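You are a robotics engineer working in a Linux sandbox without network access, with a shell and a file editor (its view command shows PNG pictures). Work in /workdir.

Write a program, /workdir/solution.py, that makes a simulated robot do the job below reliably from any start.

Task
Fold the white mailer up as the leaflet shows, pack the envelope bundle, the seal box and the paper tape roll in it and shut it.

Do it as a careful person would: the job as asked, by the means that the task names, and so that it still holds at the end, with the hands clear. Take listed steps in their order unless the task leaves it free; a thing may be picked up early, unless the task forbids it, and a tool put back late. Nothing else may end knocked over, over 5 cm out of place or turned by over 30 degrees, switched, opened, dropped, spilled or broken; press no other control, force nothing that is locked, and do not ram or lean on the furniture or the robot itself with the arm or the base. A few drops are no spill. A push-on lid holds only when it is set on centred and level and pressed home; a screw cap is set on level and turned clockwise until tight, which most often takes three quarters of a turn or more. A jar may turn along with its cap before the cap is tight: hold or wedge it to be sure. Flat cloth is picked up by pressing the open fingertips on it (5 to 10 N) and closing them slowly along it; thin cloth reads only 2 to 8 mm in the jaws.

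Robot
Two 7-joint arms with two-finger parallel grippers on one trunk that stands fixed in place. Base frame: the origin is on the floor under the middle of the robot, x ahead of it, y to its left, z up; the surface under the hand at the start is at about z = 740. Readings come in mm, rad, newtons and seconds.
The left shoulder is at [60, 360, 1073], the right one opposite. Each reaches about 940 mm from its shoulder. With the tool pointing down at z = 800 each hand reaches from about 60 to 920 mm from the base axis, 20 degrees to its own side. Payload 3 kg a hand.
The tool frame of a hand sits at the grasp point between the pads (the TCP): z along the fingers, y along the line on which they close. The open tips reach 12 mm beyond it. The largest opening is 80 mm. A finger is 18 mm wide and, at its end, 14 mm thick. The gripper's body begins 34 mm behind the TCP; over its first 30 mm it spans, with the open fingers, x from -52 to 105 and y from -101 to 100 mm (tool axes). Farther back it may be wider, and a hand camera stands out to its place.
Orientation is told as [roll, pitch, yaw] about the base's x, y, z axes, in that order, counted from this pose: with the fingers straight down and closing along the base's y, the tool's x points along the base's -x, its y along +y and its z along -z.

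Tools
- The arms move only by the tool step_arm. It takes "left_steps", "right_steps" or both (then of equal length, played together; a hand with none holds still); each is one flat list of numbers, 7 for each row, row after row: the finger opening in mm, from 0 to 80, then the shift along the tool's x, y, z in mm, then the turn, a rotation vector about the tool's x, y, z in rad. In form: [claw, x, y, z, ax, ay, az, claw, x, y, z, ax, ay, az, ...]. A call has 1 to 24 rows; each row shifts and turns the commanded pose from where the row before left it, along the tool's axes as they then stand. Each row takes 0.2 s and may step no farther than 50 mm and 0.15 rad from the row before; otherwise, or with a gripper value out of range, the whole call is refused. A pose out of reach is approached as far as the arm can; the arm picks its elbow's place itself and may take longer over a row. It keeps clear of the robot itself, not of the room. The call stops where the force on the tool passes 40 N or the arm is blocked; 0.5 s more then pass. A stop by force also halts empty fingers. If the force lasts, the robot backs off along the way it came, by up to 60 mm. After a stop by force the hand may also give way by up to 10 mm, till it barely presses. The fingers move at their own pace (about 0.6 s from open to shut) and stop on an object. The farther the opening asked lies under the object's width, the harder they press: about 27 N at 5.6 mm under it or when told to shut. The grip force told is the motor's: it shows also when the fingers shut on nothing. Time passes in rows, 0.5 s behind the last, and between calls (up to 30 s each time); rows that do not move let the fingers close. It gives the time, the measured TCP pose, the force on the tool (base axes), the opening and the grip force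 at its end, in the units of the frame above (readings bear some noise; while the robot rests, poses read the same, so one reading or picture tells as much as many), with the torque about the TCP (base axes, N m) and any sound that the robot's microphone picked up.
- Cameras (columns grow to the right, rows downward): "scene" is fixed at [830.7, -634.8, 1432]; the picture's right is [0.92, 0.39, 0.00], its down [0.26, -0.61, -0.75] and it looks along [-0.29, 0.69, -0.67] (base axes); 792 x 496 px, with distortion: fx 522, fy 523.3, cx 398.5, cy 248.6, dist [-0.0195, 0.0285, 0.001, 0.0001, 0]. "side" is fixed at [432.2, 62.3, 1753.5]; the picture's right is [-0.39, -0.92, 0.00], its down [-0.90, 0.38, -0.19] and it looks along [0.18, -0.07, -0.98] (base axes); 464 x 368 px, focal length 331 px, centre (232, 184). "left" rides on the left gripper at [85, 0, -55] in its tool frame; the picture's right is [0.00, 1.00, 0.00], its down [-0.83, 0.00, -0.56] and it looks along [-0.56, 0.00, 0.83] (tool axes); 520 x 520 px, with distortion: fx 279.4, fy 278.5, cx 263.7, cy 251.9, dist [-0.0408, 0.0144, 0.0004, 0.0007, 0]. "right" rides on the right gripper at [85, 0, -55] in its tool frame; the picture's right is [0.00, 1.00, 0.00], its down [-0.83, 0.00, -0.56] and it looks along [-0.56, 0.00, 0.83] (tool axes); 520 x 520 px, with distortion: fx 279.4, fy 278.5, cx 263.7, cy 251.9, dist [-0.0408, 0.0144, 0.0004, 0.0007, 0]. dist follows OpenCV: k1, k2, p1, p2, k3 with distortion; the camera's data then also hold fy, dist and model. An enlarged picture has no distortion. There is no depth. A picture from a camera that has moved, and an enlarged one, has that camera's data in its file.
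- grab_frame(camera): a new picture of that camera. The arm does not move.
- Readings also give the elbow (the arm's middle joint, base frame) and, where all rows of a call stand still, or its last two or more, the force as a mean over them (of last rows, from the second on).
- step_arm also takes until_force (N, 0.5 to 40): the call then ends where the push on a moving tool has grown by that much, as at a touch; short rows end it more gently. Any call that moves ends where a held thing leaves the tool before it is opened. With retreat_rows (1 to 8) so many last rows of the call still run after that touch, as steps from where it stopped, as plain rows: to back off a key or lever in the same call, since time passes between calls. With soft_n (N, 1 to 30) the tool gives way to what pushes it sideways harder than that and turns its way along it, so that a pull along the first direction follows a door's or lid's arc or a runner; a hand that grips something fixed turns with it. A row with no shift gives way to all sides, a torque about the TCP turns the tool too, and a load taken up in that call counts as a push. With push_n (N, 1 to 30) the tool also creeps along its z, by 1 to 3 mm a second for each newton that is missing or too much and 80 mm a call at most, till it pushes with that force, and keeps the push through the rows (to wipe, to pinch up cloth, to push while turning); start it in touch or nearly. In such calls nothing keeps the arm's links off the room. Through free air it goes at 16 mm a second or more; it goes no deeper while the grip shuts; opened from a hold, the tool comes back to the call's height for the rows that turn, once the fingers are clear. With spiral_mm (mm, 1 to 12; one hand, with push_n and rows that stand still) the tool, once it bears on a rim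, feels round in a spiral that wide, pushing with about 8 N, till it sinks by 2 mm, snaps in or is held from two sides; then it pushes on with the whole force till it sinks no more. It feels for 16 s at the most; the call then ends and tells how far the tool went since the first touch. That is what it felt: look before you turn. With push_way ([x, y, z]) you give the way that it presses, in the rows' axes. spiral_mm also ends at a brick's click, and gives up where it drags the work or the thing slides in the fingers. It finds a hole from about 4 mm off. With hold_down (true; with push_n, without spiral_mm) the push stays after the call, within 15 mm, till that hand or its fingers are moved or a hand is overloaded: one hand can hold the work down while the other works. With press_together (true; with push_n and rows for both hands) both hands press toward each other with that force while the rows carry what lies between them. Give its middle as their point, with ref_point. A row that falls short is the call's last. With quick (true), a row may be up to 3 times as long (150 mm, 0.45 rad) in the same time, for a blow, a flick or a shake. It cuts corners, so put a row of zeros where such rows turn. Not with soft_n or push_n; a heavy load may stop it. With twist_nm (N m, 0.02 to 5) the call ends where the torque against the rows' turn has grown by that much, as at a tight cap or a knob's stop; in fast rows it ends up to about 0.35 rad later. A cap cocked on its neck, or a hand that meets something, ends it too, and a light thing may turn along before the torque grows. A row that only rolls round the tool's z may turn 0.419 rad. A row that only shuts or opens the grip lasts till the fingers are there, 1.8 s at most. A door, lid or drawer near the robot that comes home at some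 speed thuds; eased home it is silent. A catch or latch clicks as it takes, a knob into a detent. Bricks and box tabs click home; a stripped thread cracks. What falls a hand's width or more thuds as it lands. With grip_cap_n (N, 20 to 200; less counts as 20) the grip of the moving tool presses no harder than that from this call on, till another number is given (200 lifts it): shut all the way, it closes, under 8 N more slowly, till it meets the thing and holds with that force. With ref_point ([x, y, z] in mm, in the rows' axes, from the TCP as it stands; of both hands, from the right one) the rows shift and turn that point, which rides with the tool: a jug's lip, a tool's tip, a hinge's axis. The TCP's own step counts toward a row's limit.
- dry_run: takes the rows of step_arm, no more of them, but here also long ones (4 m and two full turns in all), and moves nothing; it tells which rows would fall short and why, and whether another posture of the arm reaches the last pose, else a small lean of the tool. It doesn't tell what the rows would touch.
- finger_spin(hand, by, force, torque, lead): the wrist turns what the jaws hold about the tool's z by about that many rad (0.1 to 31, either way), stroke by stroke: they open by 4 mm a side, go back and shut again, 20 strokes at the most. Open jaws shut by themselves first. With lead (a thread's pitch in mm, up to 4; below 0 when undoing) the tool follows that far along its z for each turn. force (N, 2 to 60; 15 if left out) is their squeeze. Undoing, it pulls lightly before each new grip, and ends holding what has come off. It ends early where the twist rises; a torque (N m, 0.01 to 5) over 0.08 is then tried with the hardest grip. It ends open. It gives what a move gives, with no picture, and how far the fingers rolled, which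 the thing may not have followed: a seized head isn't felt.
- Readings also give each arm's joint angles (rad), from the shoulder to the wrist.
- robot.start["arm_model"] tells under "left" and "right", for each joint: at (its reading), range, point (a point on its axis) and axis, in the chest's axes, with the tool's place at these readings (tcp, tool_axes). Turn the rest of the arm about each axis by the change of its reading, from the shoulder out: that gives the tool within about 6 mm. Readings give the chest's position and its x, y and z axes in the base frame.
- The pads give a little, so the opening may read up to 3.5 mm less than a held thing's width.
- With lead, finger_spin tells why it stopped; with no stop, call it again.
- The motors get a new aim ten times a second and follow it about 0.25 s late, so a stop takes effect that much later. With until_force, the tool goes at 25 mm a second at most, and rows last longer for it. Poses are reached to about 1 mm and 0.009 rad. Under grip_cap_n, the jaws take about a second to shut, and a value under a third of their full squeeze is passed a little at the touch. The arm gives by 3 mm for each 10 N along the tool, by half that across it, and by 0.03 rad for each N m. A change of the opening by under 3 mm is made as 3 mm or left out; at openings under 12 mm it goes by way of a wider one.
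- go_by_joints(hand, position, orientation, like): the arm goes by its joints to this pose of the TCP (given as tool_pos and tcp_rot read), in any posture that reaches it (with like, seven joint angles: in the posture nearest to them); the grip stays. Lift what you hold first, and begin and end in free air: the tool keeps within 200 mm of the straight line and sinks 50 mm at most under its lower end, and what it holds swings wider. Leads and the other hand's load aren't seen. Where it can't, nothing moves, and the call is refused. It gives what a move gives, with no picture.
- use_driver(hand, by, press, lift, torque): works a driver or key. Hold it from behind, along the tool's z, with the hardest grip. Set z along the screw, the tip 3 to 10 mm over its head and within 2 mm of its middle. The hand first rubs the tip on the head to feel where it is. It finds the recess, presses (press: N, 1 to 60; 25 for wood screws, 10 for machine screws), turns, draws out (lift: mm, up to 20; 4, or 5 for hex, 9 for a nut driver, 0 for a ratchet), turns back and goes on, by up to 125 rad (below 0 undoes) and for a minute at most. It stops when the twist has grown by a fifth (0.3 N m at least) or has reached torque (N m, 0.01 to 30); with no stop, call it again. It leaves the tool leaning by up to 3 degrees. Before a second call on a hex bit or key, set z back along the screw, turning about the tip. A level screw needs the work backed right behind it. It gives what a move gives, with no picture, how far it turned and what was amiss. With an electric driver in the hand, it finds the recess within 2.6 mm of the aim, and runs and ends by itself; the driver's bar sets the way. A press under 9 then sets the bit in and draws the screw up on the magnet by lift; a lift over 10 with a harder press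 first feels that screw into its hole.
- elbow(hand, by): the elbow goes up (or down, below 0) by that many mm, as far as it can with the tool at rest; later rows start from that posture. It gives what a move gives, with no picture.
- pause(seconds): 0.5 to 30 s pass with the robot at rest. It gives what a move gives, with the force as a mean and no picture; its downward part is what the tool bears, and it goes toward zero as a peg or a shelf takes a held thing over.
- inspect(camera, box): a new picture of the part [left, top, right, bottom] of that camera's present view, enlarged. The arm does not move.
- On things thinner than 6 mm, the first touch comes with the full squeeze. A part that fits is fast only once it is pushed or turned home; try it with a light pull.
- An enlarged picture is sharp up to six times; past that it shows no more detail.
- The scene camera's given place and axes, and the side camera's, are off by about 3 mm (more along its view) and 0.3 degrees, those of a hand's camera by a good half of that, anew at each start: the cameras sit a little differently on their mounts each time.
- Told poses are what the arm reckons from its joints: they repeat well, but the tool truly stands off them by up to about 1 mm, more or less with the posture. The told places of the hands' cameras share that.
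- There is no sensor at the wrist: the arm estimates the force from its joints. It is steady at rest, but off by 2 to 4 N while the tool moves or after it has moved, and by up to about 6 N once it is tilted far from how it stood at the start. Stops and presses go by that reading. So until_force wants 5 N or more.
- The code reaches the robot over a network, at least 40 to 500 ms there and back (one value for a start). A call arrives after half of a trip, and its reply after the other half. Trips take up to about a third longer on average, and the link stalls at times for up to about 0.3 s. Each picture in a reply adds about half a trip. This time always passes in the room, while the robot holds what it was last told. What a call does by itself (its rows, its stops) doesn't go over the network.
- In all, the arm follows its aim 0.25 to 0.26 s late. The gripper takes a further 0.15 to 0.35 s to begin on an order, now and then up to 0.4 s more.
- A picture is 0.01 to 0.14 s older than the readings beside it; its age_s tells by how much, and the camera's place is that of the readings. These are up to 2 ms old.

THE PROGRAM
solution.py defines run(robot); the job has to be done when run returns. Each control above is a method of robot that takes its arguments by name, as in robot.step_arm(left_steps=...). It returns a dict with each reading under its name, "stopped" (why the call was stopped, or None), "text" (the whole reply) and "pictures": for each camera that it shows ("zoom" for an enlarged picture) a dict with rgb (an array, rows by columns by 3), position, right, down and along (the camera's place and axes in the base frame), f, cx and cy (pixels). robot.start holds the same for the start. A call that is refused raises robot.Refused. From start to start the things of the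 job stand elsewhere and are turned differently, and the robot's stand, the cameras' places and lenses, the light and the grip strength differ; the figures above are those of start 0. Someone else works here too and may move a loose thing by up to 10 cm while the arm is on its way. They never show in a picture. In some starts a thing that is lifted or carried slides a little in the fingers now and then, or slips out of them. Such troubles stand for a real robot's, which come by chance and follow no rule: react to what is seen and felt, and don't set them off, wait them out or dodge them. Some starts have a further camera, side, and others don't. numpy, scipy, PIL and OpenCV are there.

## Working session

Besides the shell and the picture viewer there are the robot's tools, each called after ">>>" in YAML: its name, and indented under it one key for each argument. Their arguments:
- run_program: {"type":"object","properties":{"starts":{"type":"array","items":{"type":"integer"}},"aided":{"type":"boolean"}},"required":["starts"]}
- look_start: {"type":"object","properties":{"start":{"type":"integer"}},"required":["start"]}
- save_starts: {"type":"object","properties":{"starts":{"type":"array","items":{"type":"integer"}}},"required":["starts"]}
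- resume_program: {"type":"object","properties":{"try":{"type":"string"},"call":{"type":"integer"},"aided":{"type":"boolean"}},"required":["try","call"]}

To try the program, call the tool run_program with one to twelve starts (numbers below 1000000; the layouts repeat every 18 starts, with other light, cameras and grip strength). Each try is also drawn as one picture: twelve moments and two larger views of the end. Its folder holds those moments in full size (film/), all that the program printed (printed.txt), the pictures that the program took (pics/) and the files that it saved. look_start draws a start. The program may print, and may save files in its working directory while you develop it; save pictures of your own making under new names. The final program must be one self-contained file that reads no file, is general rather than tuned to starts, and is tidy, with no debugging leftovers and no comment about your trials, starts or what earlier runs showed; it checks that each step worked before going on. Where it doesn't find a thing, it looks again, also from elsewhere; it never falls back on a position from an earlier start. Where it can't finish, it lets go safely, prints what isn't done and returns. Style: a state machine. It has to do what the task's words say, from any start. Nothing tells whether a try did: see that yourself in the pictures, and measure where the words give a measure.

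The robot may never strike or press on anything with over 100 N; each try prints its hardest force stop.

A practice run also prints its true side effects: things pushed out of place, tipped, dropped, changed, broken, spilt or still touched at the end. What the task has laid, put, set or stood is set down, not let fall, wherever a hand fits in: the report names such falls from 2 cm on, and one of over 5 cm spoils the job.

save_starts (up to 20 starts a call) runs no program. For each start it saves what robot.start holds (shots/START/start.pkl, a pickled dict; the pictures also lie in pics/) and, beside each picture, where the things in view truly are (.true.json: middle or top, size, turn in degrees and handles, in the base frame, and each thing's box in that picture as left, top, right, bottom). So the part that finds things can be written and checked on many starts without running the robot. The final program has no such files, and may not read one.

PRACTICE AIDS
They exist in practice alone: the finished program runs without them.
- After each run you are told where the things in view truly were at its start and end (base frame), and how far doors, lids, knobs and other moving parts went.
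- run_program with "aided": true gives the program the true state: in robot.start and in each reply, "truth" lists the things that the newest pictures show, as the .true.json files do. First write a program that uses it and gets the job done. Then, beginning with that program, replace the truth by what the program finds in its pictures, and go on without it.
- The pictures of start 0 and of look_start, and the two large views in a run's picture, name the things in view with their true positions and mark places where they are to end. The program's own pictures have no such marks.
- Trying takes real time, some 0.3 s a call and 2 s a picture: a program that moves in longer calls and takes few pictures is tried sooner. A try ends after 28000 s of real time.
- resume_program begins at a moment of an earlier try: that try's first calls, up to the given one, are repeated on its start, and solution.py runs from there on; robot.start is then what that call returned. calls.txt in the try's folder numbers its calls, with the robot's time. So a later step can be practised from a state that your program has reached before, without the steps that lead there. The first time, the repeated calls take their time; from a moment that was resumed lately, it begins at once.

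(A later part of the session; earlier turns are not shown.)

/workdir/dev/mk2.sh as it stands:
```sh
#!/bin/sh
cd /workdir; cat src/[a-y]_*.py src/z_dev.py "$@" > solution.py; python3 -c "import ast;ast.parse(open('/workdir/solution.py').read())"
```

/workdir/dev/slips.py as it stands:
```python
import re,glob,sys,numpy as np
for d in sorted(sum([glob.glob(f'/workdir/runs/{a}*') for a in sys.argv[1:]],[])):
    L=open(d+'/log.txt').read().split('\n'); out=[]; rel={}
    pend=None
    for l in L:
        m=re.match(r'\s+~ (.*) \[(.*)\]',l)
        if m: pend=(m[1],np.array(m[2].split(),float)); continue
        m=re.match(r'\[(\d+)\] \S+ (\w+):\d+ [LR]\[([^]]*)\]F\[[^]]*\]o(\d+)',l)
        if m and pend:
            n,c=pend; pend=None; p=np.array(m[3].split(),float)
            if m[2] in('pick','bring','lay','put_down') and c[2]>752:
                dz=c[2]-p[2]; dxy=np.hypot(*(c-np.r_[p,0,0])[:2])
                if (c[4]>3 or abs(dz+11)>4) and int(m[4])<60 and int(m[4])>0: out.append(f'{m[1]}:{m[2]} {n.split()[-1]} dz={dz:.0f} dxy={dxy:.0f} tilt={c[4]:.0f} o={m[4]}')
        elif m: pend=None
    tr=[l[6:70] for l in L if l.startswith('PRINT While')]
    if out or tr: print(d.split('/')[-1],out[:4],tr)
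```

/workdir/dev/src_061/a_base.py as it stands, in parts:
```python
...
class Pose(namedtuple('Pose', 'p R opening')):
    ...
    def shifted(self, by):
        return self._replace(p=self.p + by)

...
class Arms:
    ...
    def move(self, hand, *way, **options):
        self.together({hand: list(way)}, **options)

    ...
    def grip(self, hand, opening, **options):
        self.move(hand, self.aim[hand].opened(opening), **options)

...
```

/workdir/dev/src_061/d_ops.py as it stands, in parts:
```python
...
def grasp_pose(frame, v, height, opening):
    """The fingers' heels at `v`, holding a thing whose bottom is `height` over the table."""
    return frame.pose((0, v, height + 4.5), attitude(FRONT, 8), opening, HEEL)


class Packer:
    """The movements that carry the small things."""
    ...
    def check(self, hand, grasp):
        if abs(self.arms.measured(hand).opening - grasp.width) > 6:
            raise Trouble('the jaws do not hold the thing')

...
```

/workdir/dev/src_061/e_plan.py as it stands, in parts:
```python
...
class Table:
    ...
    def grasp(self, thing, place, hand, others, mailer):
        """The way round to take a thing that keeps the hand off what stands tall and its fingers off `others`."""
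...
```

View /workdir/pics/m.png

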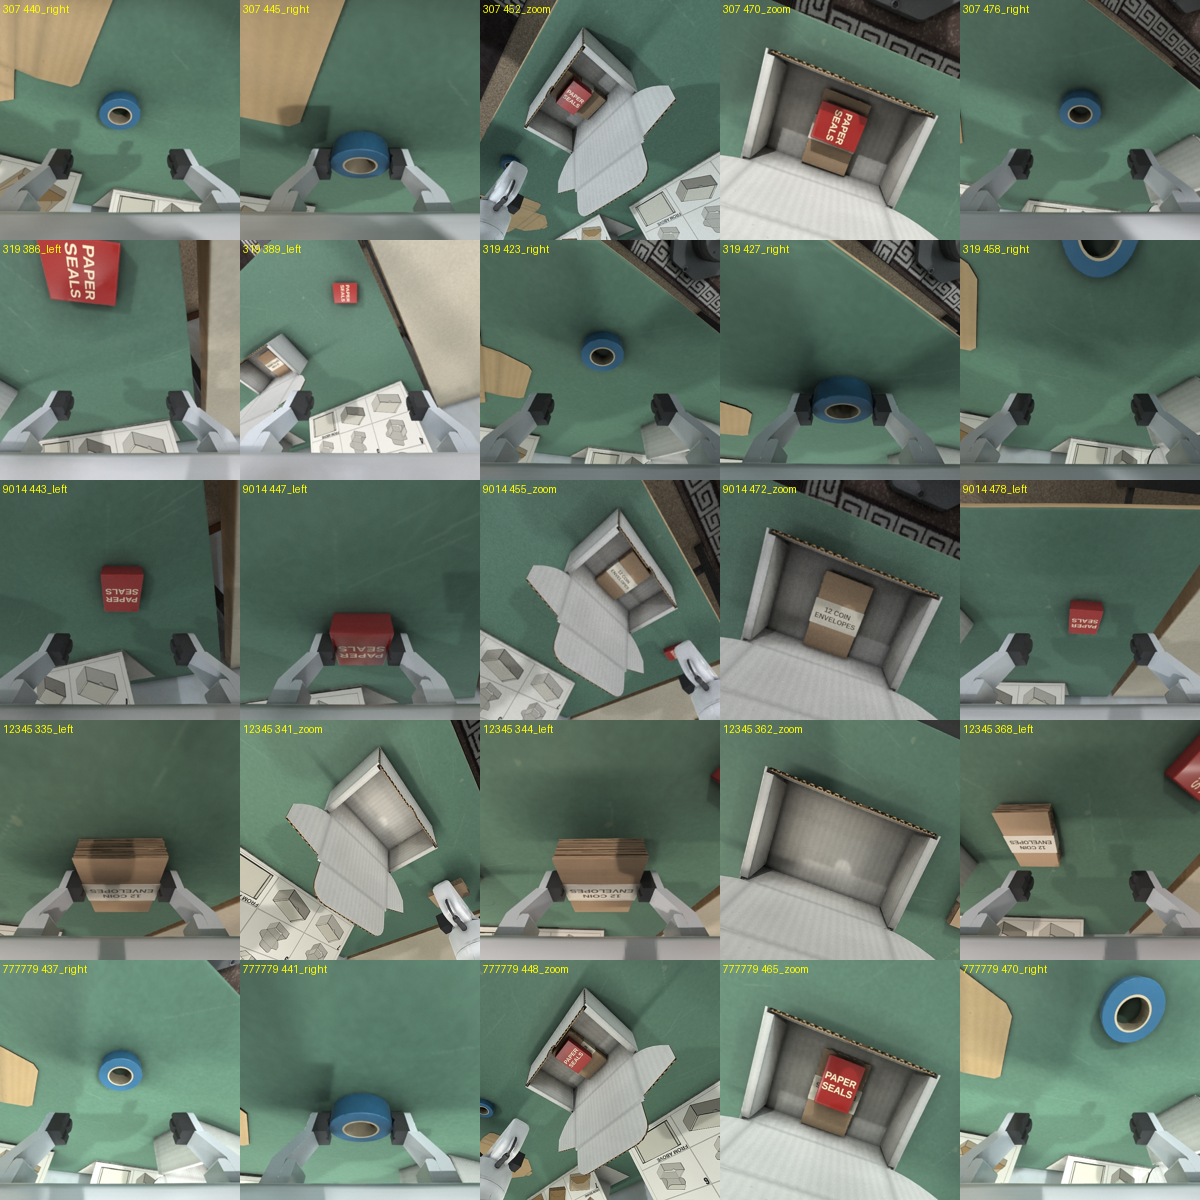

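```bash
cd /workdir; cat dev/res2.py; echo ------; cat dev/inj.py | head -60; echo ------; cat src/z_dev.py; grep -h "STATE pack" runs/057_start140/log.txt runs/057_start2*/log.txt | head -12 | cut -c1-120; ls runs | tail -45 | tr '\n' ' '
```

```text
# usage: res2.py EXTRA.py RUNDIR:CALL ... -> one program that restores whichever job fits the moment it is resumed at
import sys,pickle,base64,os
blobs=[]
for a in sys.argv[2:]:
    d,n=a.split(':'); n=int(n); f=open(f'/workdir/runs/{d}/rec.pkl','rb')
    while True:
        kind,N,k=pickle.load(f)
        if kind=='state' and N==n: break
    aim=k['job']['_']['aim']
    blobs.append(([*map(float,aim['left'][0]),*map(float,aim['right'][0])],base64.b64encode(pickle.dumps(k['job'])),n,k['name'])); print(a,k['name'])
open('/workdir/dev/_res.py','w').write(open(sys.argv[1]).read()+f"""
_B={blobs!r}
def run(robot):
    job=Job(robot); here=vec(*robot.start['left_tool_pos'],*robot.start['right_tool_pos'])
    _,b,n,name=min(_B,key=lambda e:np.linalg.norm(here-e[0])); restore(job,b,n); job.run(name)
""")
os.system('/workdir/dev/mk2.sh dev/_res.py')
------
# practice-only fault injection
def run(robot):
    H=int(abs(robot.start['left_tool_pos'][0]*10+robot.start['right_tool_pos'][1]*10)); n=Counter(); log('HASH',H%2,H//2%3,H//6%4,H//24%2)
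    lock,lay,press,carry=Folder.lock_side,Packer.lay,Folder.press_lid,Folder.carry
    def _lock(self,box,hand,side,clicks):
        n['lock']+=1
        if n['lock']==1+H%2:
            log('INJECT lock'); self.arms.move(hand,astride(box,side,52,25),step=3); self.arms.grip(hand,60); self.arms.move(hand,astride(box,side,105,60).shifted(-11*box.R[:,1])); return False
        return lock(self,box,hand,side,clicks)
    def _lay(self,hand,grasp,box,side,seat,height):
        n['lay']+=1
        if n['lay']==1+H//2%3:
            log('INJECT drop'); self.arms.move(hand,grasp_pose(box,-22,28,0).shifted(box.R[:,0]*side*(140,165)[H%2]),step=25); self.arms.grip(hand,grasp.width+15)
        return lay(self,hand,grasp,box,side,seat,height)
    def _press(self,box,hand,side,lid):
        n['press']+=1
        if n['press']>1: return press(self,box,hand,side,lid)
        to=(71,78,83,87)[H//6%4]; log('INJECT lid',to)
        self.arms.move(hand,*[on_lid(box,side,a,0,60) for a in np.linspace(lid,to,12)]); self.arms.wait(3); self.arms.move(hand,on_lid(box,side,to,0,60).shifted(EZ*60),step=10)
    def _carry(self,box,goal,hand,grip):
        n['carry']+=1
        if n['carry']==1 and H//24%2: log('INJECT carry'); goal=Frame(goal.origin[0]+15,goal.origin[1]+box.origin[1]*0-45*np.sign(goal.origin[1]),goal.yaw+wrap(box.yaw-goal.yaw)*0.25)
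        return carry(self,box,goal,hand,grip)
    Folder.lock_side,Packer.lay,Folder.press_lid,Folder.carry=_lock,_lay,_press,_carry
    Job(robot).run()
------


# ======== DEV
import builtins, pickle, sys, zlib, base64, time
np.set_printoptions(precision=1,suppress=True,linewidth=200)
_log=open('log.txt','w'); _rec=open('rec.pkl','wb')
def log(*a): builtins.print(*a,file=_log,flush=True)
def print(*a): builtins.print(*a); log('PRINT',*a)
def rec(kind,**k): pickle.dump((kind,_N[0],k),_rec); _rec.flush()
_call=Arms.call; _N=[0]; _CAM={}; VERB=[True]; OVERRIDE=[False]; _TR={}; _FRESH={}; _POS={}; STOP_AT=[None]
def tname(n): return n.replace('white mailer ','').replace('tuck flap','tuck').replace('wall top','rim').replace('lid wing','wing')
def truth(r):
    return {tname(t['name']):t for t in r.get('truth',[]) or []}
def abbr(n): return ('G' if 'gusset' in n else '')+''.join(w[0] for w in n.split())
def tline(r):
    T=truth(r); m=T.get('white mailer')
    return f"{m and (m['centre'][:2],m['yaw'],m['tilt'])} "+' '.join(f"{abbr(n)}={t['now']:.0f}" for n,t in sorted(T.items()) if 'now' in t and abs(t['now'])>1.5)
def _dcall(self,name,**k):
    _N[0]+=1
    try: r=_call(self,name,**k)
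    except Trouble as e:
        log('REFUSED',e); raise
    T=truth(r); _TR.update(T); _FRESH.update(T)
    for n in ['white mailer']+[t.name for t in THINGS]:
        if n in T:
            c=vec(*T[n]['centre'],T[n]['yaw'],T[n]['tilt'])
            if n in _POS and n!='white mailer' and np.abs(c-_POS[n]).max()>2.5: log(f'   ~ {n} {c}')
            if n not in _POS or np.abs(c-_POS[n]).max()>2.5: _POS[n]=c
    if name=='go_by_joints': log(f"[{_N[0]}] {r['time_s']:.0f}s go_by_joints",k['hand'],vec(*k['like']),vec(*r[k['hand']+'_joint angles']),r['stopped'] or '')
    if 'left_tool_pos' in r and name in('step_arm','pause') and VERB[0]:
        f=sys._getframe(1); names=[]
        while f:
            if type(f.f_locals.get('self')).__name__ not in('Arms','NoneType') and f.f_code.co_name not in('<lambda>','<dictcomp>','<listcomp>'): names.append(f'{f.f_code.co_name}:{f.f_lineno}')
            f=f.f_back
        hs=[h for h in HANDS if h+'_steps' in k]
        rec('joints',at=names[0] if names else '',hs=hs,**{h:(r[h+'_joint angles'],r[h+'_elbow'],r[h+'_tool_pos'],r[h+'_tcp_rot']) for h in HANDS})
        log(f"[{_N[0]}] {r['time_s']:.0f}s {names[0] if names else ''} "+' '.join(f"{h[0].upper()}{vec(*r[h+'_tool_pos']).round().astype(int)}F{vec(*r[h+'_wrist_force']).round().astype(int)}o{r[h+'_opening']:.0f}" for h in hs),'|',tline(r),('STOP '+r['stopped'][:110]) if r['stopped'] and 'as much as was asked' not in r['stopped'] else '',[l for l in r['text'].split('\n') if 'click' in l or 'thud' in l or 'sound' in l] or '')
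    return r
Arms.call=_dcall
def mt(m): return (*map(float,m.origin[:2]),float(m.yaw),{k:float(v) for k,v in m.folds.items()})
def vt(v): return ({k:x for k,x in v.picture.items() if k!='rgb'},(v.picture['rgb'].shape,int(v.picture['rgb'].sum())),v.hand,{k:tuple(p) for k,p in v.hands.items()},v.green,v.err)
_vinit=View.__init__; _mount=View.mount
def _dv(self,picture,hand,hands,green): self.green=green; _vinit(self,picture,hand,hands,green)
def _dm(self,e): self.err=np.array(e); _mount(self,e)
View.__init__=_dv; View.mount=_dm
def tmailer(m):
    t=_FRESH.get('white mailer')
    if not t: return None
    return Mailer(*t['centre'][:2],t['yaw'],m.folds|{n:_FRESH[n]['now'] for n in PANELS if n in _FRESH and 'now' in _FRESH[n]})
def cmp(m):
    t=tmailer(m)
    if not t: return f'({m.origin[0]:.0f},{m.origin[1]:.0f},{m.yaw:.0f}) '+' '.join(f'{abbr(n)}={a:.0f}' for n,a in m.folds.items() if abs(a)>1.5)
    d=m.origin-t.origin
    return f'd=({d[0]:.1f},{d[1]:.1f},{wrap(m.yaw-t.yaw):.1f}) '+' '.join(f"{abbr(n)}={a:.0f}/{t.folds[n]:.0f}"+('!!' if abs(a-t.folds[n])>8 else '') for n,a in m.folds.items() if abs(a-t.folds[n])>2.5)
_track=track
def track(views,mailer,bare,changed):
    t0=time.process_time(); m=_track(views,mailer,bare,changed); t=tmailer(m)
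    log(f'  TRACK {[abbr(n) for n in changed]} share={support(views,m,bare)[1]:.2f} {time.process_time()-t0:.1f}s',cmp(m))
    rec('track',views=[vt(v) for v in views],prior=mt(mailer),changed=dict(changed),truth=t and mt(t),got=mt(m),seen=list(_FRESH))
    return t if OVERRIDE[0] and t else m
_confirm=Job.confirm
def _dconfirm(self,box,hands):
    _FRESH.clear(); views=[]; snap=self.eyes.snap
    self.eyes.snap=lambda *a: views.append(snap(*a)) or views[-1]
    try: _confirm(self,box,hands)
    except Trouble:
        t=tmailer(box)
        if not(OVERRIDE[0] and t and np.linalg.norm(t.origin-box.origin)<5): raise
        log('  (confirm overridden)')
    finally:
        del self.eyes.snap; t=tmailer(box)
        log(f'  CONFIRM share={support(views,box,self.table.bare,4)[1]:.2f}',cmp(box)); rec('confirm',views=[vt(v) for v in views],prior=mt(box),truth=t and mt(t))
Job.confirm=_dconfirm
_look=Job.look
def _dlook(self,*a):
    _FRESH.clear(); return _look(self,*a)
Job.look=_dlook
_spot=spot_thing
_lies=lies_in
def lies_in(view,thing,m,base):
    r=_lies(view,thing,m,base); t=_TR.get(thing.name); log('  INSIDE',thing.colour,r,t and (m.local(t['centre']),t['tilt'])); return r
def spot_thing(views,thing,near,radius,base=0):
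    p=_spot(views,thing,near,radius); t=_TR.get(thing.name)
    log(f'  SPOT {thing.colour} r={radius} base={base:.0f}',p and (p.origin[:2].round(1),round(float(p.yaw))),t and (t['centre'],t['yaw'],t['tilt']))
    rec('spot',views=[vt(v) for v in views],thing=thing.name,near=near,radius=radius,base=base,truth=t)
    return p
_flush=lies_flush
def lies_flush(views,m,bare):
    r=_flush(views,m,bare); log('  FLUSH',r,cmp(m),_TR.get('lid',{}).get('now')); return r
def _wrap_state(name):
    f=getattr(Job,name)
    def g(self):
        if name==STOP_AT[0]: raise SystemExit
        d={k:v for k,v in self.__dict__.items() if k not in('arms','eyes','folder','packer','table','mailer','plan','places','packed','carried','views')}
        fr=lambda f:(*map(float,f.origin[:2]),float(f.yaw))
        if self.table:
            d['_']=dict(mailer=mt(self.mailer),plan=(fr(self.plan.flat),fr(self.plan.upright),self.plan.corners,{t.name:fr(p) for t,p in self.plan.parking.items()}),places={t.name:fr(p) for t,p in self.places.items()},packed=len(self.packed),table=zlib.compress(pickle.dumps({k:(np.uint8(np.minimum(v,255)) if k.startswith('to_') else v) for k,v in self.table.__dict__.items()})),errors=self.eyes.errors,green=self.eyes.green,aim={h:tuple(p) for h,p in self.arms.aim.items()})
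        rec('state',name=name,job=d); log(f'STATE {name} @{_N[0]} side={self.side} held={self.held} t={self.arms.reply["time_s"]:.0f}')
        r=f(self)
        if name=='calibrate': log('  CALIB',cmp(self.mailer),*self.eyes.errors.values())
        if name=='survey': log('  SURVEY',cmp(self.mailer),'flat',fr(self.plan.flat),'up',fr(self.plan.upright),self.plan.corners,{t.colour:fr(p) for t,p in self.plan.parking.items()})
        return r
    setattr(Job,name,g)
for _n in STEPS: _wrap_state(_n)
def restore(job,blob,n):
    d=pickle.loads(base64.b64decode(blob)); e=d.pop('_'); job.__dict__.update(d); by={t.name:t for t in THINGS}; _N[0]=n
    for h in HANDS: job.arms.robot.start.setdefault('pictures',{})[h]=job.arms.call('grab_frame',camera=h)['pictures'][h]
    job.mailer=Mailer(*e['mailer']); p=e['plan']; job.plan=Plan(Frame(*p[0]),Frame(*p[1]),p[2],{by[k]:Frame(*v) for k,v in p[3].items()})
    job.places={by[k]:Frame(*v) for k,v in e['places'].items()}; job.packed=list(THINGS[:e['packed']])
    job.table=Table.__new__(Table); job.table.__dict__.update({k:(np.float32(v) if k.startswith('to_') else v) for k,v in pickle.loads(zlib.decompress(e['table'])).items()})
    job.eyes.errors,job.eyes.green=e['errors'],e['green']; job.arms.aim={h:Pose(*p) for h,p in e['aim'].items()}
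def look(A,p,w=130,cam='scene'):
    c=_CAM.get(cam) or A.call('grab_frame',camera=cam)['pictures'][cam]; _CAM[cam]=c; d=np.asarray(p)-c['position']; z=d@c['along']
    u,v=c['cx']+c['f']*d@c['right']/z,c['cy']+c['f']*d@c['down']/z; k=c['f']*w/z
    return A.call('inspect',camera=cam,box=[u-k,v-k*.63,u+k,v+k*.63])
STATE pack @330 side=-1 held=('left', (-54, 20)) t=792
STATE pack @338 side=-1 held=None t=806
STATE pack @375 side=-1 held=None t=872
STATE pack @407 side=-1 held=None t=944
STATE pack @412 side=-1 held=None t=954
STATE pack @434 side=-1 held=None t=1001
STATE pack @439 side=-1 held=None t=1010
STATE pack @461 side=-1 held=None t=1055
STATE pack @466 side=-1 held=None t=1063
STATE pack @295 side=-1 held=('left', (-54, 20)) t=658
STATE pack @304 side=-1 held=None t=673
STATE pack @325 side=-1 held=None t=716
055_start135 055_start137 055_start139 055_start140 056_start140 057_start140 057_start158 057_start198 057_start199 057_start201 057_start203 057_start206 057_start207 057_start209 057_start211 057_start213 057_start215 058_start203 059_start203 060_start140 061_start140 062_start306 062_start307 062_start308 062_start309 062_start310 062_start311 062_start312 062_start313 062_start314 062_start315 062_start316 062_start317 063_start12345 063_start318 063_start319 063_start320 063_start321 063_start322 063_start323 063_start5412 063_start54322 063_start7333 063_start777779 063_start9014 
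```

```bash
cd /workdir; python3 dev/slips.py 053 054 055 056 057 2>&1 | cut -c1-330; grep -H "left the tool" runs/05[3-7]*/log.txt | grep -E " (pick|bring|lay|put_down):" | cut -c1-110 | sed 's/runs.//; s/.log.txt//' | head -30; grep -H "STATE pack" runs/057_start203/log.txt runs/057_start207/log.txt| cut -c1-90; head -2 runs/058_start203/log.txt | cut -c1-100
```

```text
053_start108 [] ['While folding the wings: a hand is blocked.']
053_start112 [] ['While folding the wings: a place is out of reach.']
053_start113 [] ['While folding the wings: a place is out of reach.', 'While folding the wings: a place is out of reach.']
053_start115 [] ['While packing the three things: the jaws do not hold the thing.']
053_start116 ['379:lay roll dz=-18 dxy=4 tilt=28 o=56'] ['While packing the three things: the thing does not go into the m', 'While folding the wings: a place is out of reach.', 'While folding the wings: a place is out of reach.', 'While folding the wings: a place is out of reach.', 'While folding the wings: a place is out of re
053_start118 [] ['While shutting the lid: step_arm was refused: -4.471650259929859']
053_start120 [] ['While folding the wings: a hand is blocked.', 'While shutting the lid: step_arm was refused: -24.88555557734766']
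054_start132 [] ['While locking the sides: a hand is blocked.', 'While locking the sides: a hand is blocked.', 'While locking the sides: a hand is blocked.']
054_start134 [] ['While packing the three things: the mailer has been moved.', 'While packing the three things: the mailer has been moved.', 'While packing the three things: the mailer has been moved.', 'While packing the three things: the mailer has been moved.']
054_start135 [] ['While packing the three things: the mailer has been moved.', 'While packing the three things: the mailer has been moved.', 'While packing the three things: the mailer has been moved.', 'While packing the three things: the mailer has been moved.']
054_start137 [] ['While packing the three things: the mailer has been moved.', 'While packing the three things: a finger came down on something.', 'While packing the three things: a finger came down on something.', 'While packing the three things: a finger came down on something.']
054_start138 [] ['While packing the three things: the mailer has been moved.', 'While packing the three things: the mailer has been moved.']
054_start139 [] ['While packing the three things: the mailer has been moved.', 'While packing the three things: a finger came down on something.', 'While packing the three things: a finger came down on something.', 'While packing the three things: a finger came down on something.']
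054_start140 [] ['While measuring the blank: a place is out of reach.', 'While measuring the blank: a place is out of reach.', 'While measuring the blank: a place is out of reach.', 'While measuring the blank: a place is out of reach.']
054_start142 [] ['While packing the three things: the jaws do not hold the thing.', 'While shutting the lid: go_by_joints was refused: it found no wa']
055_start108 [] ['While making room: the jaws do not hold the thing.', 'While packing the three things: the jaws do not hold the thing.', 'While packing the three things: the jaws do not hold the thing.']
055_start110 [] ['While packing the three things: the jaws do not hold the thing.']
055_start112 [] ['While packing the three things: the jaws do not hold the thing.']
055_start113 [] ['While packing the three things: the jaws do not hold the thing.', 'While packing the three things: the jaws do not hold the thing.']
055_start115 [] ['While packing the three things: the jaws do not hold the thing.', 'While packing the three things: the jaws do not hold the thing.']
055_start116 [] ['While packing the three things: the jaws do not hold the thing.']
055_start132 [] ['While packing the three things: the jaws do not hold the thing.']
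055_start135 [] ['While packing the three things: the jaws do not hold the thing.']
055_start137 [] ['While packing the three things: the jaws do not hold the thing.']
055_start139 [] ['While packing the three things: the jaws do not hold the thing.']
055_start140 [] ['While laying the blank straight: a hand is blocked.', 'While laying the blank straight: the mailer is not to be seen.', 'While laying the blank straight: the mailer is not to be seen.', 'While laying the blank straight: the mailer is not to be seen.', 'While laying the blank straight: the mailer is not to be se
057_start140 ['347:pick bundle dz=-23 dxy=7 tilt=15 o=54', '348:bring bundle dz=-23 dxy=7 tilt=15 o=54', '355:lay bundle dz=-23 dxy=6 tilt=15 o=54', '356:lay bundle dz=-24 dxy=7 tilt=15 o=54'] ['While packing the three things: the thing does not go into the m']
057_start158 ['359:lay bundle dz=-15 dxy=7 tilt=4 o=55', '360:lay bundle dz=-14 dxy=7 tilt=4 o=55'] []
057_start211 ['316:lay box dz=-18 dxy=2 tilt=2 o=50'] []
053_start115:[327] 684s bring:1228 L[530  21 788]F[1 0 0]o0 | ([544.0, -118.0], -90.0, 0) bw=89 f
054_start142:[367] 742s lay:1257 R[ 531 -187  834]F[0 0 0]o0 | ([546.0, -81.0], -90.0, 0) bw=89 f
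055_start108:[18] 40s put_down:1287 R[ 679 -318  789]F[-1  0 -2]o23 | ([577.0, 17.0], -116.0, 0) 
055_start108:[392] 772s lay:1307 L[531  85 830]F[ 1 -1 -1]o0 | ([545.0, -41.0], -90.0, 0) bw=89 f
055_start113:[382] 827s lay:1307 L[530  31 835]F[-1  0  0]o0 | ([547.0, -72.0], -89.0, 0) bw=89 f
055_start115:[428] 872s lay:1307 R[ 536 -242  834]F[-1 -1 -1]o16 | ([548.0, -132.0], -88.0, 0) bw
runs/057_start203/log.txt:STATE pack @286 side=1 held=('right', (54, 20)) t=620
runs/057_start203/log.txt:STATE pack @295 side=1 held=None t=639
runs/057_start203/log.txt:STATE pack @315 side=1 held=None t=679
runs/057_start203/log.txt:STATE pack @320 side=1 held=None t=688
runs/057_start203/log.txt:STATE pack @348 side=1 held=None t=739
runs/057_start203/log.txt:STATE pack @353 side=1 held=None t=748
runs/057_start203/log.txt:STATE pack @375 side=1 held=None t=787
runs/057_start203/log.txt:STATE pack @380 side=1 held=None t=794
runs/057_start207/log.txt:STATE pack @282 side=1 held=('right', (54, 20)) t=603
runs/057_start207/log.txt:STATE pack @291 side=1 held=None t=618
runs/057_start207/log.txt:STATE pack @311 side=1 held=None t=657
runs/057_start207/log.txt:STATE pack @316 side=1 held=None t=666
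runs/057_start207/log.txt:STATE pack @338 side=1 held=None t=706
runs/057_start207/log.txt:STATE pack @343 side=1 held=None t=715
runs/057_start207/log.txt:STATE pack @363 side=1 held=None t=751
runs/057_start207/log.txt:STATE pack @368 side=1 held=None t=758
[263] 571s run:1491 L[562 133 963]F[ 0  1 -1]o80 | ([544.0, -59.0], -90.0, 0) bw=89 fw=89 lfe=90 l=9
[264] 572s run:1491 L[563 134 963]F[0 1 1]o80 | ([544.0, -59.0], -90.0, 0) bw=89 fw=89 lfe=90 l=9 rb
```

```bash
cd /workdir; cat > dev/inj2.py <<'E'
# practice only: open the jaws over the box
_lay=Packer.lay; _n=Counter()
VAR={}
def _ilay(self,hand,grasp,box,side,seat,height):
    k=int(height//16); _n[k]+=1
    u=VAR.get(k)
    if u is not None and _n[k]==1:
        log('INJECT drop',k,u)
        self.arms.move(hand,*[grasp_pose(box,-22,z,0).shifted(box.R[:,0]*side*a) for a,z in ((140,28),(125,84),(u,84))],step=25)
        self.arms.grip(hand,grasp.width+15); self.arms.move(hand,grasp_pose(box,-22,84,0),step=25); self.check(hand,grasp)
    return _lay(self,hand,grasp,box,side,seat,height)
Packer.lay=_ilay
_restore=restore
def restore(job,b,n):
    _restore(job,b,n); VAR.update({295:{0:45,2:20},291:{1:62,2:45},338:{0:72}}[n])
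E
python3 dev/res2.py dev/inj2.py 057_start203:295 057_start207:291 057_start140:338
```

```text
057_start203:295 pack
057_start207:291 pack
057_start140:338 pack
```

>>> resume_program:
  try: "057_start203"
  call: 295
  aided: true

```text
start 203: the program ran to its end; ended at 1220 s after 289 calls; force stops 2, the hardest at 46 N; side effects: coin bundle was dropped, not set down; tape roll was dropped, not set down; envelope bundle was let fall 8 cm into its place; paper tape roll was let fall 7 cm into its place; picture: runs/064_start203/film.png
truly, at the start (base frame, mm): white mailer middle [645.0, -19.0, 741.0], turned -175.0 degrees; envelope bundle middle [509.0, 253.0, 748.0], turned 90.0 degrees; white mailer inside top [645.0, -23.0, 743.0], turned -175.0 degrees; seal box middle [735.0, 184.0, 748.0], turned -41.0 degrees; paper tape roll middle [490.0, -314.0, 748.0], turned -21.0 degrees; white mailer right lid wing middle [566.0, -192.0, 741.0], turned to 0.0 degrees (shut 90.0, open 0.0); white mailer right back ear middle [551.0, -110.0, 741.0], turned to 0.0 degrees (shut 90.0, open 0.0); white mailer lid middle [661.0, -183.0, 741.0], turned to -0.0 degrees (shut 90.0, open 0.0); white mailer back wall middle [653.0, -102.0, 741.0], turned to -0.0 degrees (shut 90.0, open 0.0); white mailer right outer wall middle [531.0, -30.0, 741.0], turned to -0.0 degrees (shut 90.0, open 0.0); white mailer right wall top middle [496.0, -33.0, 741.0], turned to -0.0 degrees (shut 90.0, open 0.0); white mailer tuck flap middle [668.0, -260.0, 741.0], turned to -0.0 degrees (shut 90.0, open 0.0); white mailer right inner wall middle [462.0, -37.0, 741.0], turned to -0.0 degrees (shut 90.0, open 0.0); white mailer left lid wing middle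 [755.0, -174.0, 741.0], turned to 0.0 degrees (shut 90.0, open 0.0); white mailer right front ear middle [535.0, 52.0, 741.0], turned to -0.0 degrees (shut 90.0, open 0.0); gusset envelope left flap middle [600.0, -380.0, 741.0], turned to -0.0 degrees (shut 90.0, open 0.0)
truly, at the end (base frame, mm): white mailer middle [537.0, -79.0, 741.0], turned -94.0 degrees; envelope bundle middle [537.0, -39.0, 751.0], turned 86.0 degrees; white mailer inside top [541.0, -80.0, 743.0], turned -94.0 degrees; seal box middle [531.0, -80.0, 762.0], turned -4.0 degrees; gusset envelope bottom flap middle [483.0, -500.0, 741.0], turned to 0.0 degrees (shut 90.0, open 0.0); gusset envelope bottom gusset middle [531.0, -500.0, 741.0], turned to 0.0 degrees (shut 90.0, open 0.0); gusset envelope left gusset middle [600.0, -410.0, 741.0], turned to -0.0 degrees (shut 90.0, open 0.0); gusset envelope left flap middle [600.0, -380.0, 741.0], turned to -0.0 degrees (shut 90.0, open 0.0); gusset envelope middle [600.0, -500.0, 741.0], turned -90.0 degrees; white mailer right wall top middle [532.0, -159.0, 805.0], turned to 85.9 degrees (shut 90.0, open 0.0); white mailer left wall top middle [542.0, 1.0, 805.0], turned to 85.9 degrees (shut 90.0, open 0.0); white mailer left front ear middle [513.0, 2.0, 772.0], turned to 89.4 degrees (shut 90.0, open 0.0); white mailer right outer wall middle [532.0, -163.0, 773.0], turned to 89.6 degrees (shut 90.0, open 0.0); white mailer left outer wall middle [542.0, 4.0, 773.0], turned to 89.6 degrees (shut 90.0, open 0.0); white mailer right lid wing middle [535.0, -152.0, 780.0], turned to 89.0 degrees (shut 90.0, open 0.0); white mailer right inner wall middle [533.0, -156.0, 774.0], turned to 93.5 degrees (shut 90.0, open 0.0)
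truly, parts that move: white mailer right lid wing turns from 90 (shut) to 0 (open) degrees: 0 at the start, -1.4 to 169.6 on the way, 89 at the end; white mailer right back ear turns from 90 (shut) to 0 (open) degrees: 0 at the start, 0 to 89.4 on the way, 89.4 at the end; white mailer lid turns from 90 (shut) to 0 (open) degrees: -0 at the start, -42.1 to 91.5 on the way, 91.2 at the end; white mailer back wall turns from 90 (shut) to 0 (open) degrees: -0 at the start, -0 to 90.8 on the way, 90.5 at the end; white mailer right outer wall turns from 90 (shut) to 0 (open) degrees: -0 at the start, -0 to 89.6 on the way, 89.6 at the end; white mailer right wall top turns from 90 (shut) to 0 (open) degrees: -0 at the start, -0 to 89 on the way, 85.9 at the end; white mailer tuck flap turns from 90 (shut) to 0 (open) degrees: -0 at the start, -0 to 115.6 on the way, 88.3 at the end; white mailer right inner wall turns from 90 (shut) to 0 (open) degrees: -0 at the start, -0 to 93.5 on the way, 93.5 at the end
While packing the three things: the jaws do not hold the thing.
While packing the three things: the jaws do not hold the thing.
The mailer is folded, packed and shut.
```

>>> resume_program:
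  try: "057_start207"
  call: 291
  aided: true

```text
start 207: the program ran to its end; ended at 1077 s after 234 calls; force stops 0; side effects: seal box was dropped, not set down; tape roll was dropped, not set down; seal box was let fall 6 cm into its place; paper tape roll was let fall 6 cm into its place; picture: runs/065_start207/film.png
truly, at the start (base frame, mm): white mailer middle [576.0, 91.0, 741.0], turned -175.0 degrees; envelope bundle middle [497.0, 275.0, 748.0], turned 44.0 degrees; white mailer inside top [576.0, 87.0, 743.0], turned -175.0 degrees; seal box middle [700.0, 276.0, 748.0], turned 158.0 degrees; paper tape roll middle [504.0, -310.0, 748.0], turned 15.0 degrees; white mailer right lid wing middle [494.0, -80.0, 741.0], turned to 0.0 degrees (shut 90.0, open 0.0); white mailer lid middle [589.0, -73.0, 741.0], turned to -0.0 degrees (shut 90.0, open 0.0); white mailer tuck flap middle [595.0, -150.0, 741.0], turned to -0.0 degrees (shut 90.0, open 0.0); white mailer right back ear middle [480.0, 2.0, 741.0], turned to 0.0 degrees (shut 90.0, open 0.0); white mailer back wall middle [582.0, 8.0, 741.0], turned to -0.0 degrees (shut 90.0, open 0.0); white mailer left lid wing middle [684.0, -65.0, 741.0], turned to 0.0 degrees (shut 90.0, open 0.0); white mailer right outer wall middle [461.0, 82.0, 741.0], turned to -0.0 degrees (shut 90.0, open 0.0); white mailer left back ear middle [685.0, 18.0, 741.0], turned to 0.0 degrees (shut 90.0, open 0.0); white mailer front wall middle [569.0, 174.0, 741.0], turned to 0.0 degrees (shut 90.0, open 0.0); white mailer right wall top middle [426.0, 79.0, 741.0], turned to -0.0 degrees (shut 90.0, open 0.0); white mailer left front ear middle [672.0, 181.0, 741.0], turned to -0.0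 degrees (shut 90.0, open 0.0)
truly, at the end (base frame, mm): white mailer middle [549.0, -67.0, 741.0], turned -91.0 degrees; envelope bundle middle [555.0, -67.0, 751.0], turned 90.0 degrees; white mailer inside top [553.0, -67.0, 743.0], turned -91.0 degrees; seal box middle [538.0, -5.0, 769.0], turned 180.0 degrees; gusset envelope bottom flap middle [483.0, -500.0, 741.0], turned to 0.0 degrees (shut 90.0, open 0.0); gusset envelope bottom gusset middle [531.0, -500.0, 741.0], turned to 0.0 degrees (shut 90.0, open 0.0); gusset envelope left gusset middle [600.0, -410.0, 741.0], turned to -0.0 degrees (shut 90.0, open 0.0); gusset envelope left flap middle [600.0, -380.0, 741.0], turned to -0.0 degrees (shut 90.0, open 0.0); gusset envelope middle [600.0, -500.0, 741.0], turned -90.0 degrees; white mailer left wall top middle [550.0, 13.0, 805.0], turned to 89.4 degrees (shut 90.0, open 0.0); white mailer right wall top middle [548.0, -147.0, 805.0], turned to 86.8 degrees (shut 90.0, open 0.0); white mailer left front ear middle [521.0, 13.0, 772.0], turned to 89.4 degrees (shut 90.0, open 0.0); white mailer right front ear middle [519.0, -147.0, 772.0], turned to 89.4 degrees (shut 90.0, open 0.0); white mailer left outer wall middle [550.0, 16.0, 773.0], turned to 89.6 degrees (shut 90.0, open 0.0); white mailer right outer wall middle [548.0, -151.0, 773.0], turned to 89.6 degrees (shut 90.0, open 0.0); white mailer left lid wing middle [552.0, 5.0, 779.0], turned to 89.2 degrees (shut 90.0, open 0.0)
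truly, parts that move: white mailer right lid wing turns from 90 (shut) to 0 (open) degrees: 0 at the start, 0 to 168.2 on the way, 89.1 at the end; white mailer lid turns from 90 (shut) to 0 (open) degrees: -0 at the start, -43.3 to 91.5 on the way, 91.5 at the end; white mailer tuck flap turns from 90 (shut) to 0 (open) degrees: -0 at the start, -0 to 115.5 on the way, 88.1 at the end; white mailer right back ear turns from 90 (shut) to 0 (open) degrees: 0 at the start, -41.8 to 148.6 on the way, 89.5 at the end; white mailer back wall turns from 90 (shut) to 0 (open) degrees: -0 at the start, -0 to 151.6 on the way, 91.1 at the end; white mailer left lid wing turns from 90 (shut) to 0 (open) degrees: 0 at the start, 0 to 170.5 on the way, 89.2 at the end; white mailer right outer wall turns from 90 (shut) to 0 (open) degrees: -0 at the start, -0.1 to 90.4 on the way, 89.6 at the end; white mailer left back ear turns from 90 (shut) to 0 (open) degrees: 0 at the start, -41.8 to 153.7 on the way, 89.5 at the end
While packing the three things: the jaws do not hold the thing.
While packing the three things: the jaws do not hold the thing.
The mailer is folded, packed and shut.
```

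>>> resume_program:
  try: "057_start140"
  call: 338
  aided: true

```text
start 140: the program ran to its end; ended at 1777 s after 501 calls; force stops 0; side effects: none; picture: runs/066_start140/film.png
truly, at the start (base frame, mm): white mailer middle [619.0, -156.0, 741.0], turned -110.0 degrees; envelope bundle middle [560.0, 47.0, 748.0], turned 102.0 degrees; white mailer inside top [623.0, -157.0, 743.0], turned -110.0 degrees; seal box middle [794.0, 44.0, 748.0], turned -154.0 degrees; paper tape roll middle [671.0, -363.0, 748.0], turned 177.0 degrees; white mailer right inner wall middle [557.0, -329.0, 741.0], turned to -0.0 degrees (shut 90.0, open 0.0); white mailer right wall top middle [568.0, -297.0, 741.0], turned to -0.0 degrees (shut 90.0, open 0.0); white mailer right outer wall middle [580.0, -264.0, 741.0], turned to -0.0 degrees (shut 90.0, open 0.0); white mailer right front ear middle [508.0, -225.0, 741.0], turned to -0.0 degrees (shut 90.0, open 0.0); white mailer right back ear middle [661.0, -280.0, 741.0], turned to 0.0 degrees (shut 90.0, open 0.0); white mailer left front ear middle [577.0, -32.0, 741.0], turned to -0.0 degrees (shut 90.0, open 0.0); white mailer front wall middle [542.0, -128.0, 741.0], turned to 0.0 degrees (shut 90.0, open 0.0); white mailer back wall middle [698.0, -184.0, 741.0], turned to -0.0 degrees (shut 90.0, open 0.0); white mailer right lid wing middle [742.0, -301.0, 741.0], turned to 0.0 degrees (shut 90.0, open 0.0); gusset envelope left flap middle [650.0, -530.0, 741.0], turned to -0.0 degrees (shut 90.0, open 0.0); white mailer left wall top middle [670.0, -15.0, 741.0], turned to -0.0 degrees (shut 90.0, open 0.0)
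truly, at the end (base frame, mm): white mailer middle [560.0, -216.0, 742.0], turned -110.0 degrees; envelope bundle middle [567.0, -209.0, 751.0], turned -110.0 degrees; white mailer inside top [563.0, -217.0, 743.0], turned -110.0 degrees; seal box middle [771.0, 113.0, 748.0], turned -120.0 degrees; paper tape roll middle [674.0, -413.0, 748.0], turned 176.0 degrees; white mailer right lid wing middle [542.0, -310.0, 838.0], turned to -10.2 degrees (shut 90.0, open 0.0); white mailer right wall top middle [533.0, -291.0, 804.0], turned to 94.9 degrees (shut 90.0, open 0.0); white mailer tuck flap middle [525.0, -203.0, 892.0], turned to -30.6 degrees (shut 90.0, open 0.0); white mailer right outer wall middle [531.0, -294.0, 773.0], turned to 89.6 degrees (shut 90.0, open 0.0); white mailer right front ear middle [505.0, -281.0, 772.0], turned to 89.4 degrees (shut 90.0, open 0.0); white mailer right inner wall middle [534.0, -287.0, 773.0], turned to 84.4 degrees (shut 90.0, open 0.0); gusset envelope bottom flap middle [533.0, -650.0, 741.0], turned to 0.0 degrees (shut 90.0, open 0.0); gusset envelope left flap middle [650.0, -530.0, 741.0], turned to -0.0 degrees (shut 90.0, open 0.0); white mailer lid middle [572.0, -220.0, 835.0], turned to 52.9 degrees (shut 90.0, open 0.0); gusset envelope bottom gusset middle [581.0, -650.0, 741.0], turned to 0.0 degrees (shut 90.0, open 0.0); gusset envelope left gusset middle [650.0, -560.0, 741.0], turned to -0.0 degrees (shut 90.0, open 0.0)
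truly, parts that move: white mailer right inner wall turns from 90 (shut) to 0 (open) degrees: -0 at the start, -0 to 89.6 on the way, 84.4 at the end; white mailer right wall top turns from 90 (shut) to 0 (open) degrees: -0 at the start, -0 to 95 on the way, 94.9 at the end; white mailer right outer wall turns from 90 (shut) to 0 (open) degrees: -0 at the start, -0 to 89.6 on the way, 89.6 at the end; white mailer right front ear turns from 90 (shut) to 0 (open) degrees: -0 at the start, -0 to 89.4 on the way, 89.4 at the end; white mailer right back ear turns from 90 (shut) to 0 (open) degrees: 0 at the start, 0 to 89.4 on the way, 89.4 at the end; white mailer left front ear turns from 90 (shut) to 0 (open) degrees: -0 at the start, -0 to 89.4 on the way, 89.4 at the end; white mailer front wall turns from 90 (shut) to 0 (open) degrees: 0 at the start, 0 to 89.3 on the way, 89.3 at the end; white mailer back wall turns from 90 (shut) to 0 (open) degrees: -0 at the start, -0 to 89.3 on the way, 89.2 at the end
While packing the three things: the jaws do not hold the thing.
While packing the three things: the envelope bundle does not stay in place.
While packing the three things: the mailer is not to be seen.
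While packing the three things: the mailer is not to be seen.
While packing the three things: the mailer is not to be seen.
While packing the three things: the mailer is not to be seen.
While packing the three things: the mailer is not to be seen.
While packing the three things: the mailer is not to be seen.
While packing the three things: the mailer is not to be seen.
While packing the three things: the mailer is not to be seen.
While packing the three things: the mailer is not to be seen.
While packing the three things: the mailer is not to be seen.
While packing the three things: the mailer is not to be seen.
While packing the three things: the mailer is not to be seen.
While packing the three things: the mailer is not to be seen.
Given up on getting over a trouble. Not done: packing the three things, folding the wings, folding the tuck, shutting the lid.
```

```bash
cd /workdir; L=runs/066_start140/log.txt; n=$(grep -n INJECT $L | head -1 | cut -d: -f1); sed -n "$n,\$p" $L | grep -v "stand_aside\|look:" | head -50 | sed -E 's/ (bw|fw|lfe|rfe|lbe|rbe|low|row|lr|rr|liw|riw)=[0-9]+//g' | cut -c1-170; ls runs/066_start140/pics | grep png | head -16 | tr '\n' ' '
```

```text
INJECT drop 0 72
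   ~ envelope bundle [534. -89. 833.  90.   0.]
[359] 845s _ilay:2078 L[527 -88 841]F[ 0 -1  1]o55 | ([543.0, -160.0], -89.0, 0) l=8  
   ~ envelope bundle [534. -89. 814.  90.   3.]
[360] 847s _ilay:2079 L[527 -88 841]F[-1  0  1]o71 | ([543.0, -160.0], -89.0, 0) l=8  
[361] 849s _ilay:2079 L[ 527 -161  842]F[ 1 -1  2]o0 | ([543.0, -160.0], -89.0, 0) l=8  
PRINT While packing the three things: the jaws do not hold the thing.
[364] 856s back_off:1707 L[ 520 -161  900]F[ 0 -1  1]o25 | ([543.0, -160.0], -89.0, 0) l=8  
[369] 867s go_by_joints left [-0.8  1.   1.9  2.  -0.9  1.3  0.1] [-0.8  0.9  1.9  2.  -0.9  1.3  0.1] 
  TRACK [] share=0.77 0.2s d=(-0.3,0.2,-0.3)/88
STATE pack @371 side=-1 held=None t=867
[374] 876s inside:1642 R[ 566 -151 1006]F[ 0 -2  0]o80 | ([543.0, -160.0], -89.0, 0) l=8  
[375] 878s inside:1642 R[ 565 -151 1005]F[-2 -1  0]o80 | ([543.0, -160.0], -89.0, 0) l=8  
  INSIDE brown False (array([-70.9,  -7.8,  74. ]), 3)
[377] 880s go_by_joints right [-0.8  1.   1.6  1.9 -0.9  1.6  0.7] [-0.8  1.1  1.6  1.9 -0.9  1.6  0.7] 
[380] 888s hover:1291 L[518  90 815]F[ 0 -1  2]o80 | ([543.0, -160.0], -89.0, 0) l=8  
[381] 890s hover:1291 L[519  90 815]F[ 0 -1  2]o80 | ([543.0, -160.0], -89.0, 0) l=8  
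  SPOT brown r=30 base=0 None ([534.0, -89.0, 814.0], 90.0, 3)
[383] 895s search:1630 L[ 506  101 1005]F[ 0 -1  2]o80 | ([543.0, -160.0], -89.0, 0) l=8  
[384] 896s search:1630 L[ 506  101 1005]F[ 0 -1  2]o80 | ([543.0, -160.0], -89.0, 0) l=8  
  SPOT brown r=200 base=0 None ([534.0, -89.0, 814.0], 90.0, 3)
[386] 900s overviews:1622 L[ 499  265 1120]F[ 0 -1  1]o80 R[ 499 -336 1120]F[ 0 -2 -1]o80 | ([543.0, -160.0], -89.0, 0) l=8  
[387] 902s overviews:1622 L[ 500  265 1120]F[ 1 -1  0]o80 R[ 500 -335 1120]F[ 0 -1 -1]o80 | ([543.0, -160.0], -89.0, 0) l=8  
  SPOT brown r=480 base=0 (array([558.2, -45.7]), 90) ([534.0, -89.0, 814.0], 90.0, 3)
   ~ envelope bundle [ 535. -191.  751. -110.  180.]
[392] 914s drag:1297 L[559 -42 779]F[2 0 1]o18 | ([529.0, -202.0], -106.0, 0) lw=5 l=12  
[393] 916s drag:1297 L[558 -43 780]F[1 0 0]o18 | ([529.0, -202.0], -106.0, 0) lw=5 l=12  
[394] 918s drag:1298 L[558 -42 765]F[ 0 -2  0]o18 | ([529.0, -202.0], -106.0, 0) lw=5 l=12  
[395] 924s search:1630 L[ 539  -35 1006]F[ 0 -1  1]o80 | ([529.0, -202.0], -106.0, 0) lw=5 l=12  
[396] 925s search:1630 L[ 539  -35 1006]F[0 0 2]o80 | ([529.0, -202.0], -106.0, 0) lw=5 l=12  
  SPOT brown r=200 base=0 (array([ 535.5, -194. ]), 70) ([535.0, -191.0, 751.0], -110.0, 180)
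   ~ envelope bundle [ 567. -203.  759. -109.  170.]
[400] 935s hover:1291 R[ 526 -190  818]F[-5  1 12]o80 | ([557.0, -209.0], -109.0, 10) lw=-3 l=80 t=-54  
   ~ envelope bundle [ 575. -207.  757. -109.  173.]
[401] 936s hover:1291 R[ 530 -193  813]F[-5  0 10]o80 | ([564.0, -213.0], -109.0, 7) l=80 t=-64  
  SPOT brown r=30 base=0 None ([575.0, -207.0, 757.0], -109.0, 173)
   ~ envelope bundle [ 563. -204.  751. -109.  180.]
[403] 941s search:1630 R[ 522 -210 1000]F[ 0  0 -1]o80 | ([556.0, -211.0], -109.0, 0) l=39 t=-32  
[404] 942s search:1630 R[ 516 -205 1006]F[ 0 -2 -2]o80 | ([556.0, -211.0], -109.0, 0) l=39 t=-32  
  SPOT brown r=200 base=0 (array([ 565. , -202.4]), 70) ([563.0, -204.0, 751.0], -109.0, 180)
[408] 952s hover:1291 R[ 571 -204  889]F[-2 -1  1]o80 | ([556.0, -211.0], -109.0, 0) l=41 t=-32  
   ~ envelope bundle [ 569. -206.  751. -108.  180.]
[409] 954s hover:1291 R[ 570 -203  819]F[-2  1  9]o80 | ([562.0, -213.0], -108.0, 0) lw=-25 l=91 rw=-25 t=-31  
[410] 956s hover:1291 R[ 571 -204  819]F[-10  -4  33]o80 | ([563.0, -214.0], -108.0, 0) lw=-25 l=91 rw=-25 t=-31  
  SPOT brown r=30 base=0 None ([570.0, -207.0, 751.0], -108.0, 180)
   ~ envelope bundle [ 567. -209.  751. -110.  180.]
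[412] 962s search:1630 R[ 548 -215 1001]F[ 0 -1  0]o80 | ([560.0, -216.0], -110.0, 0) lw=-10 l=53 rw=-10 t=-31  
[413] 964s search:1630 R[ 546 -214 1002]F[0 1 1]o80 | ([560.0, -216.0], -110.0, 0) lw=-10 l=53 rw=-10 t=-31  
[414] 965s search:1630 R[ 546 -214 1005]F[ 0 -1 -2]o80 | ([560.0, -216.0], -110.0, 0) lw=-10 l=53 rw=-10 t=-31  
  SPOT brown r=200 base=0 None ([567.0, -209.0, 751.0], -110.0, 180)
387_zoom.png 388_left.png 389_right.png 394_left.png 398_left.png 404_zoom.png 407_left.png 420_zoom.png 421_zoom.png 426_zoom.png 432_left.png 435_left.png 439_left.png 440_right.png 448_left.png 453_right.png 
```

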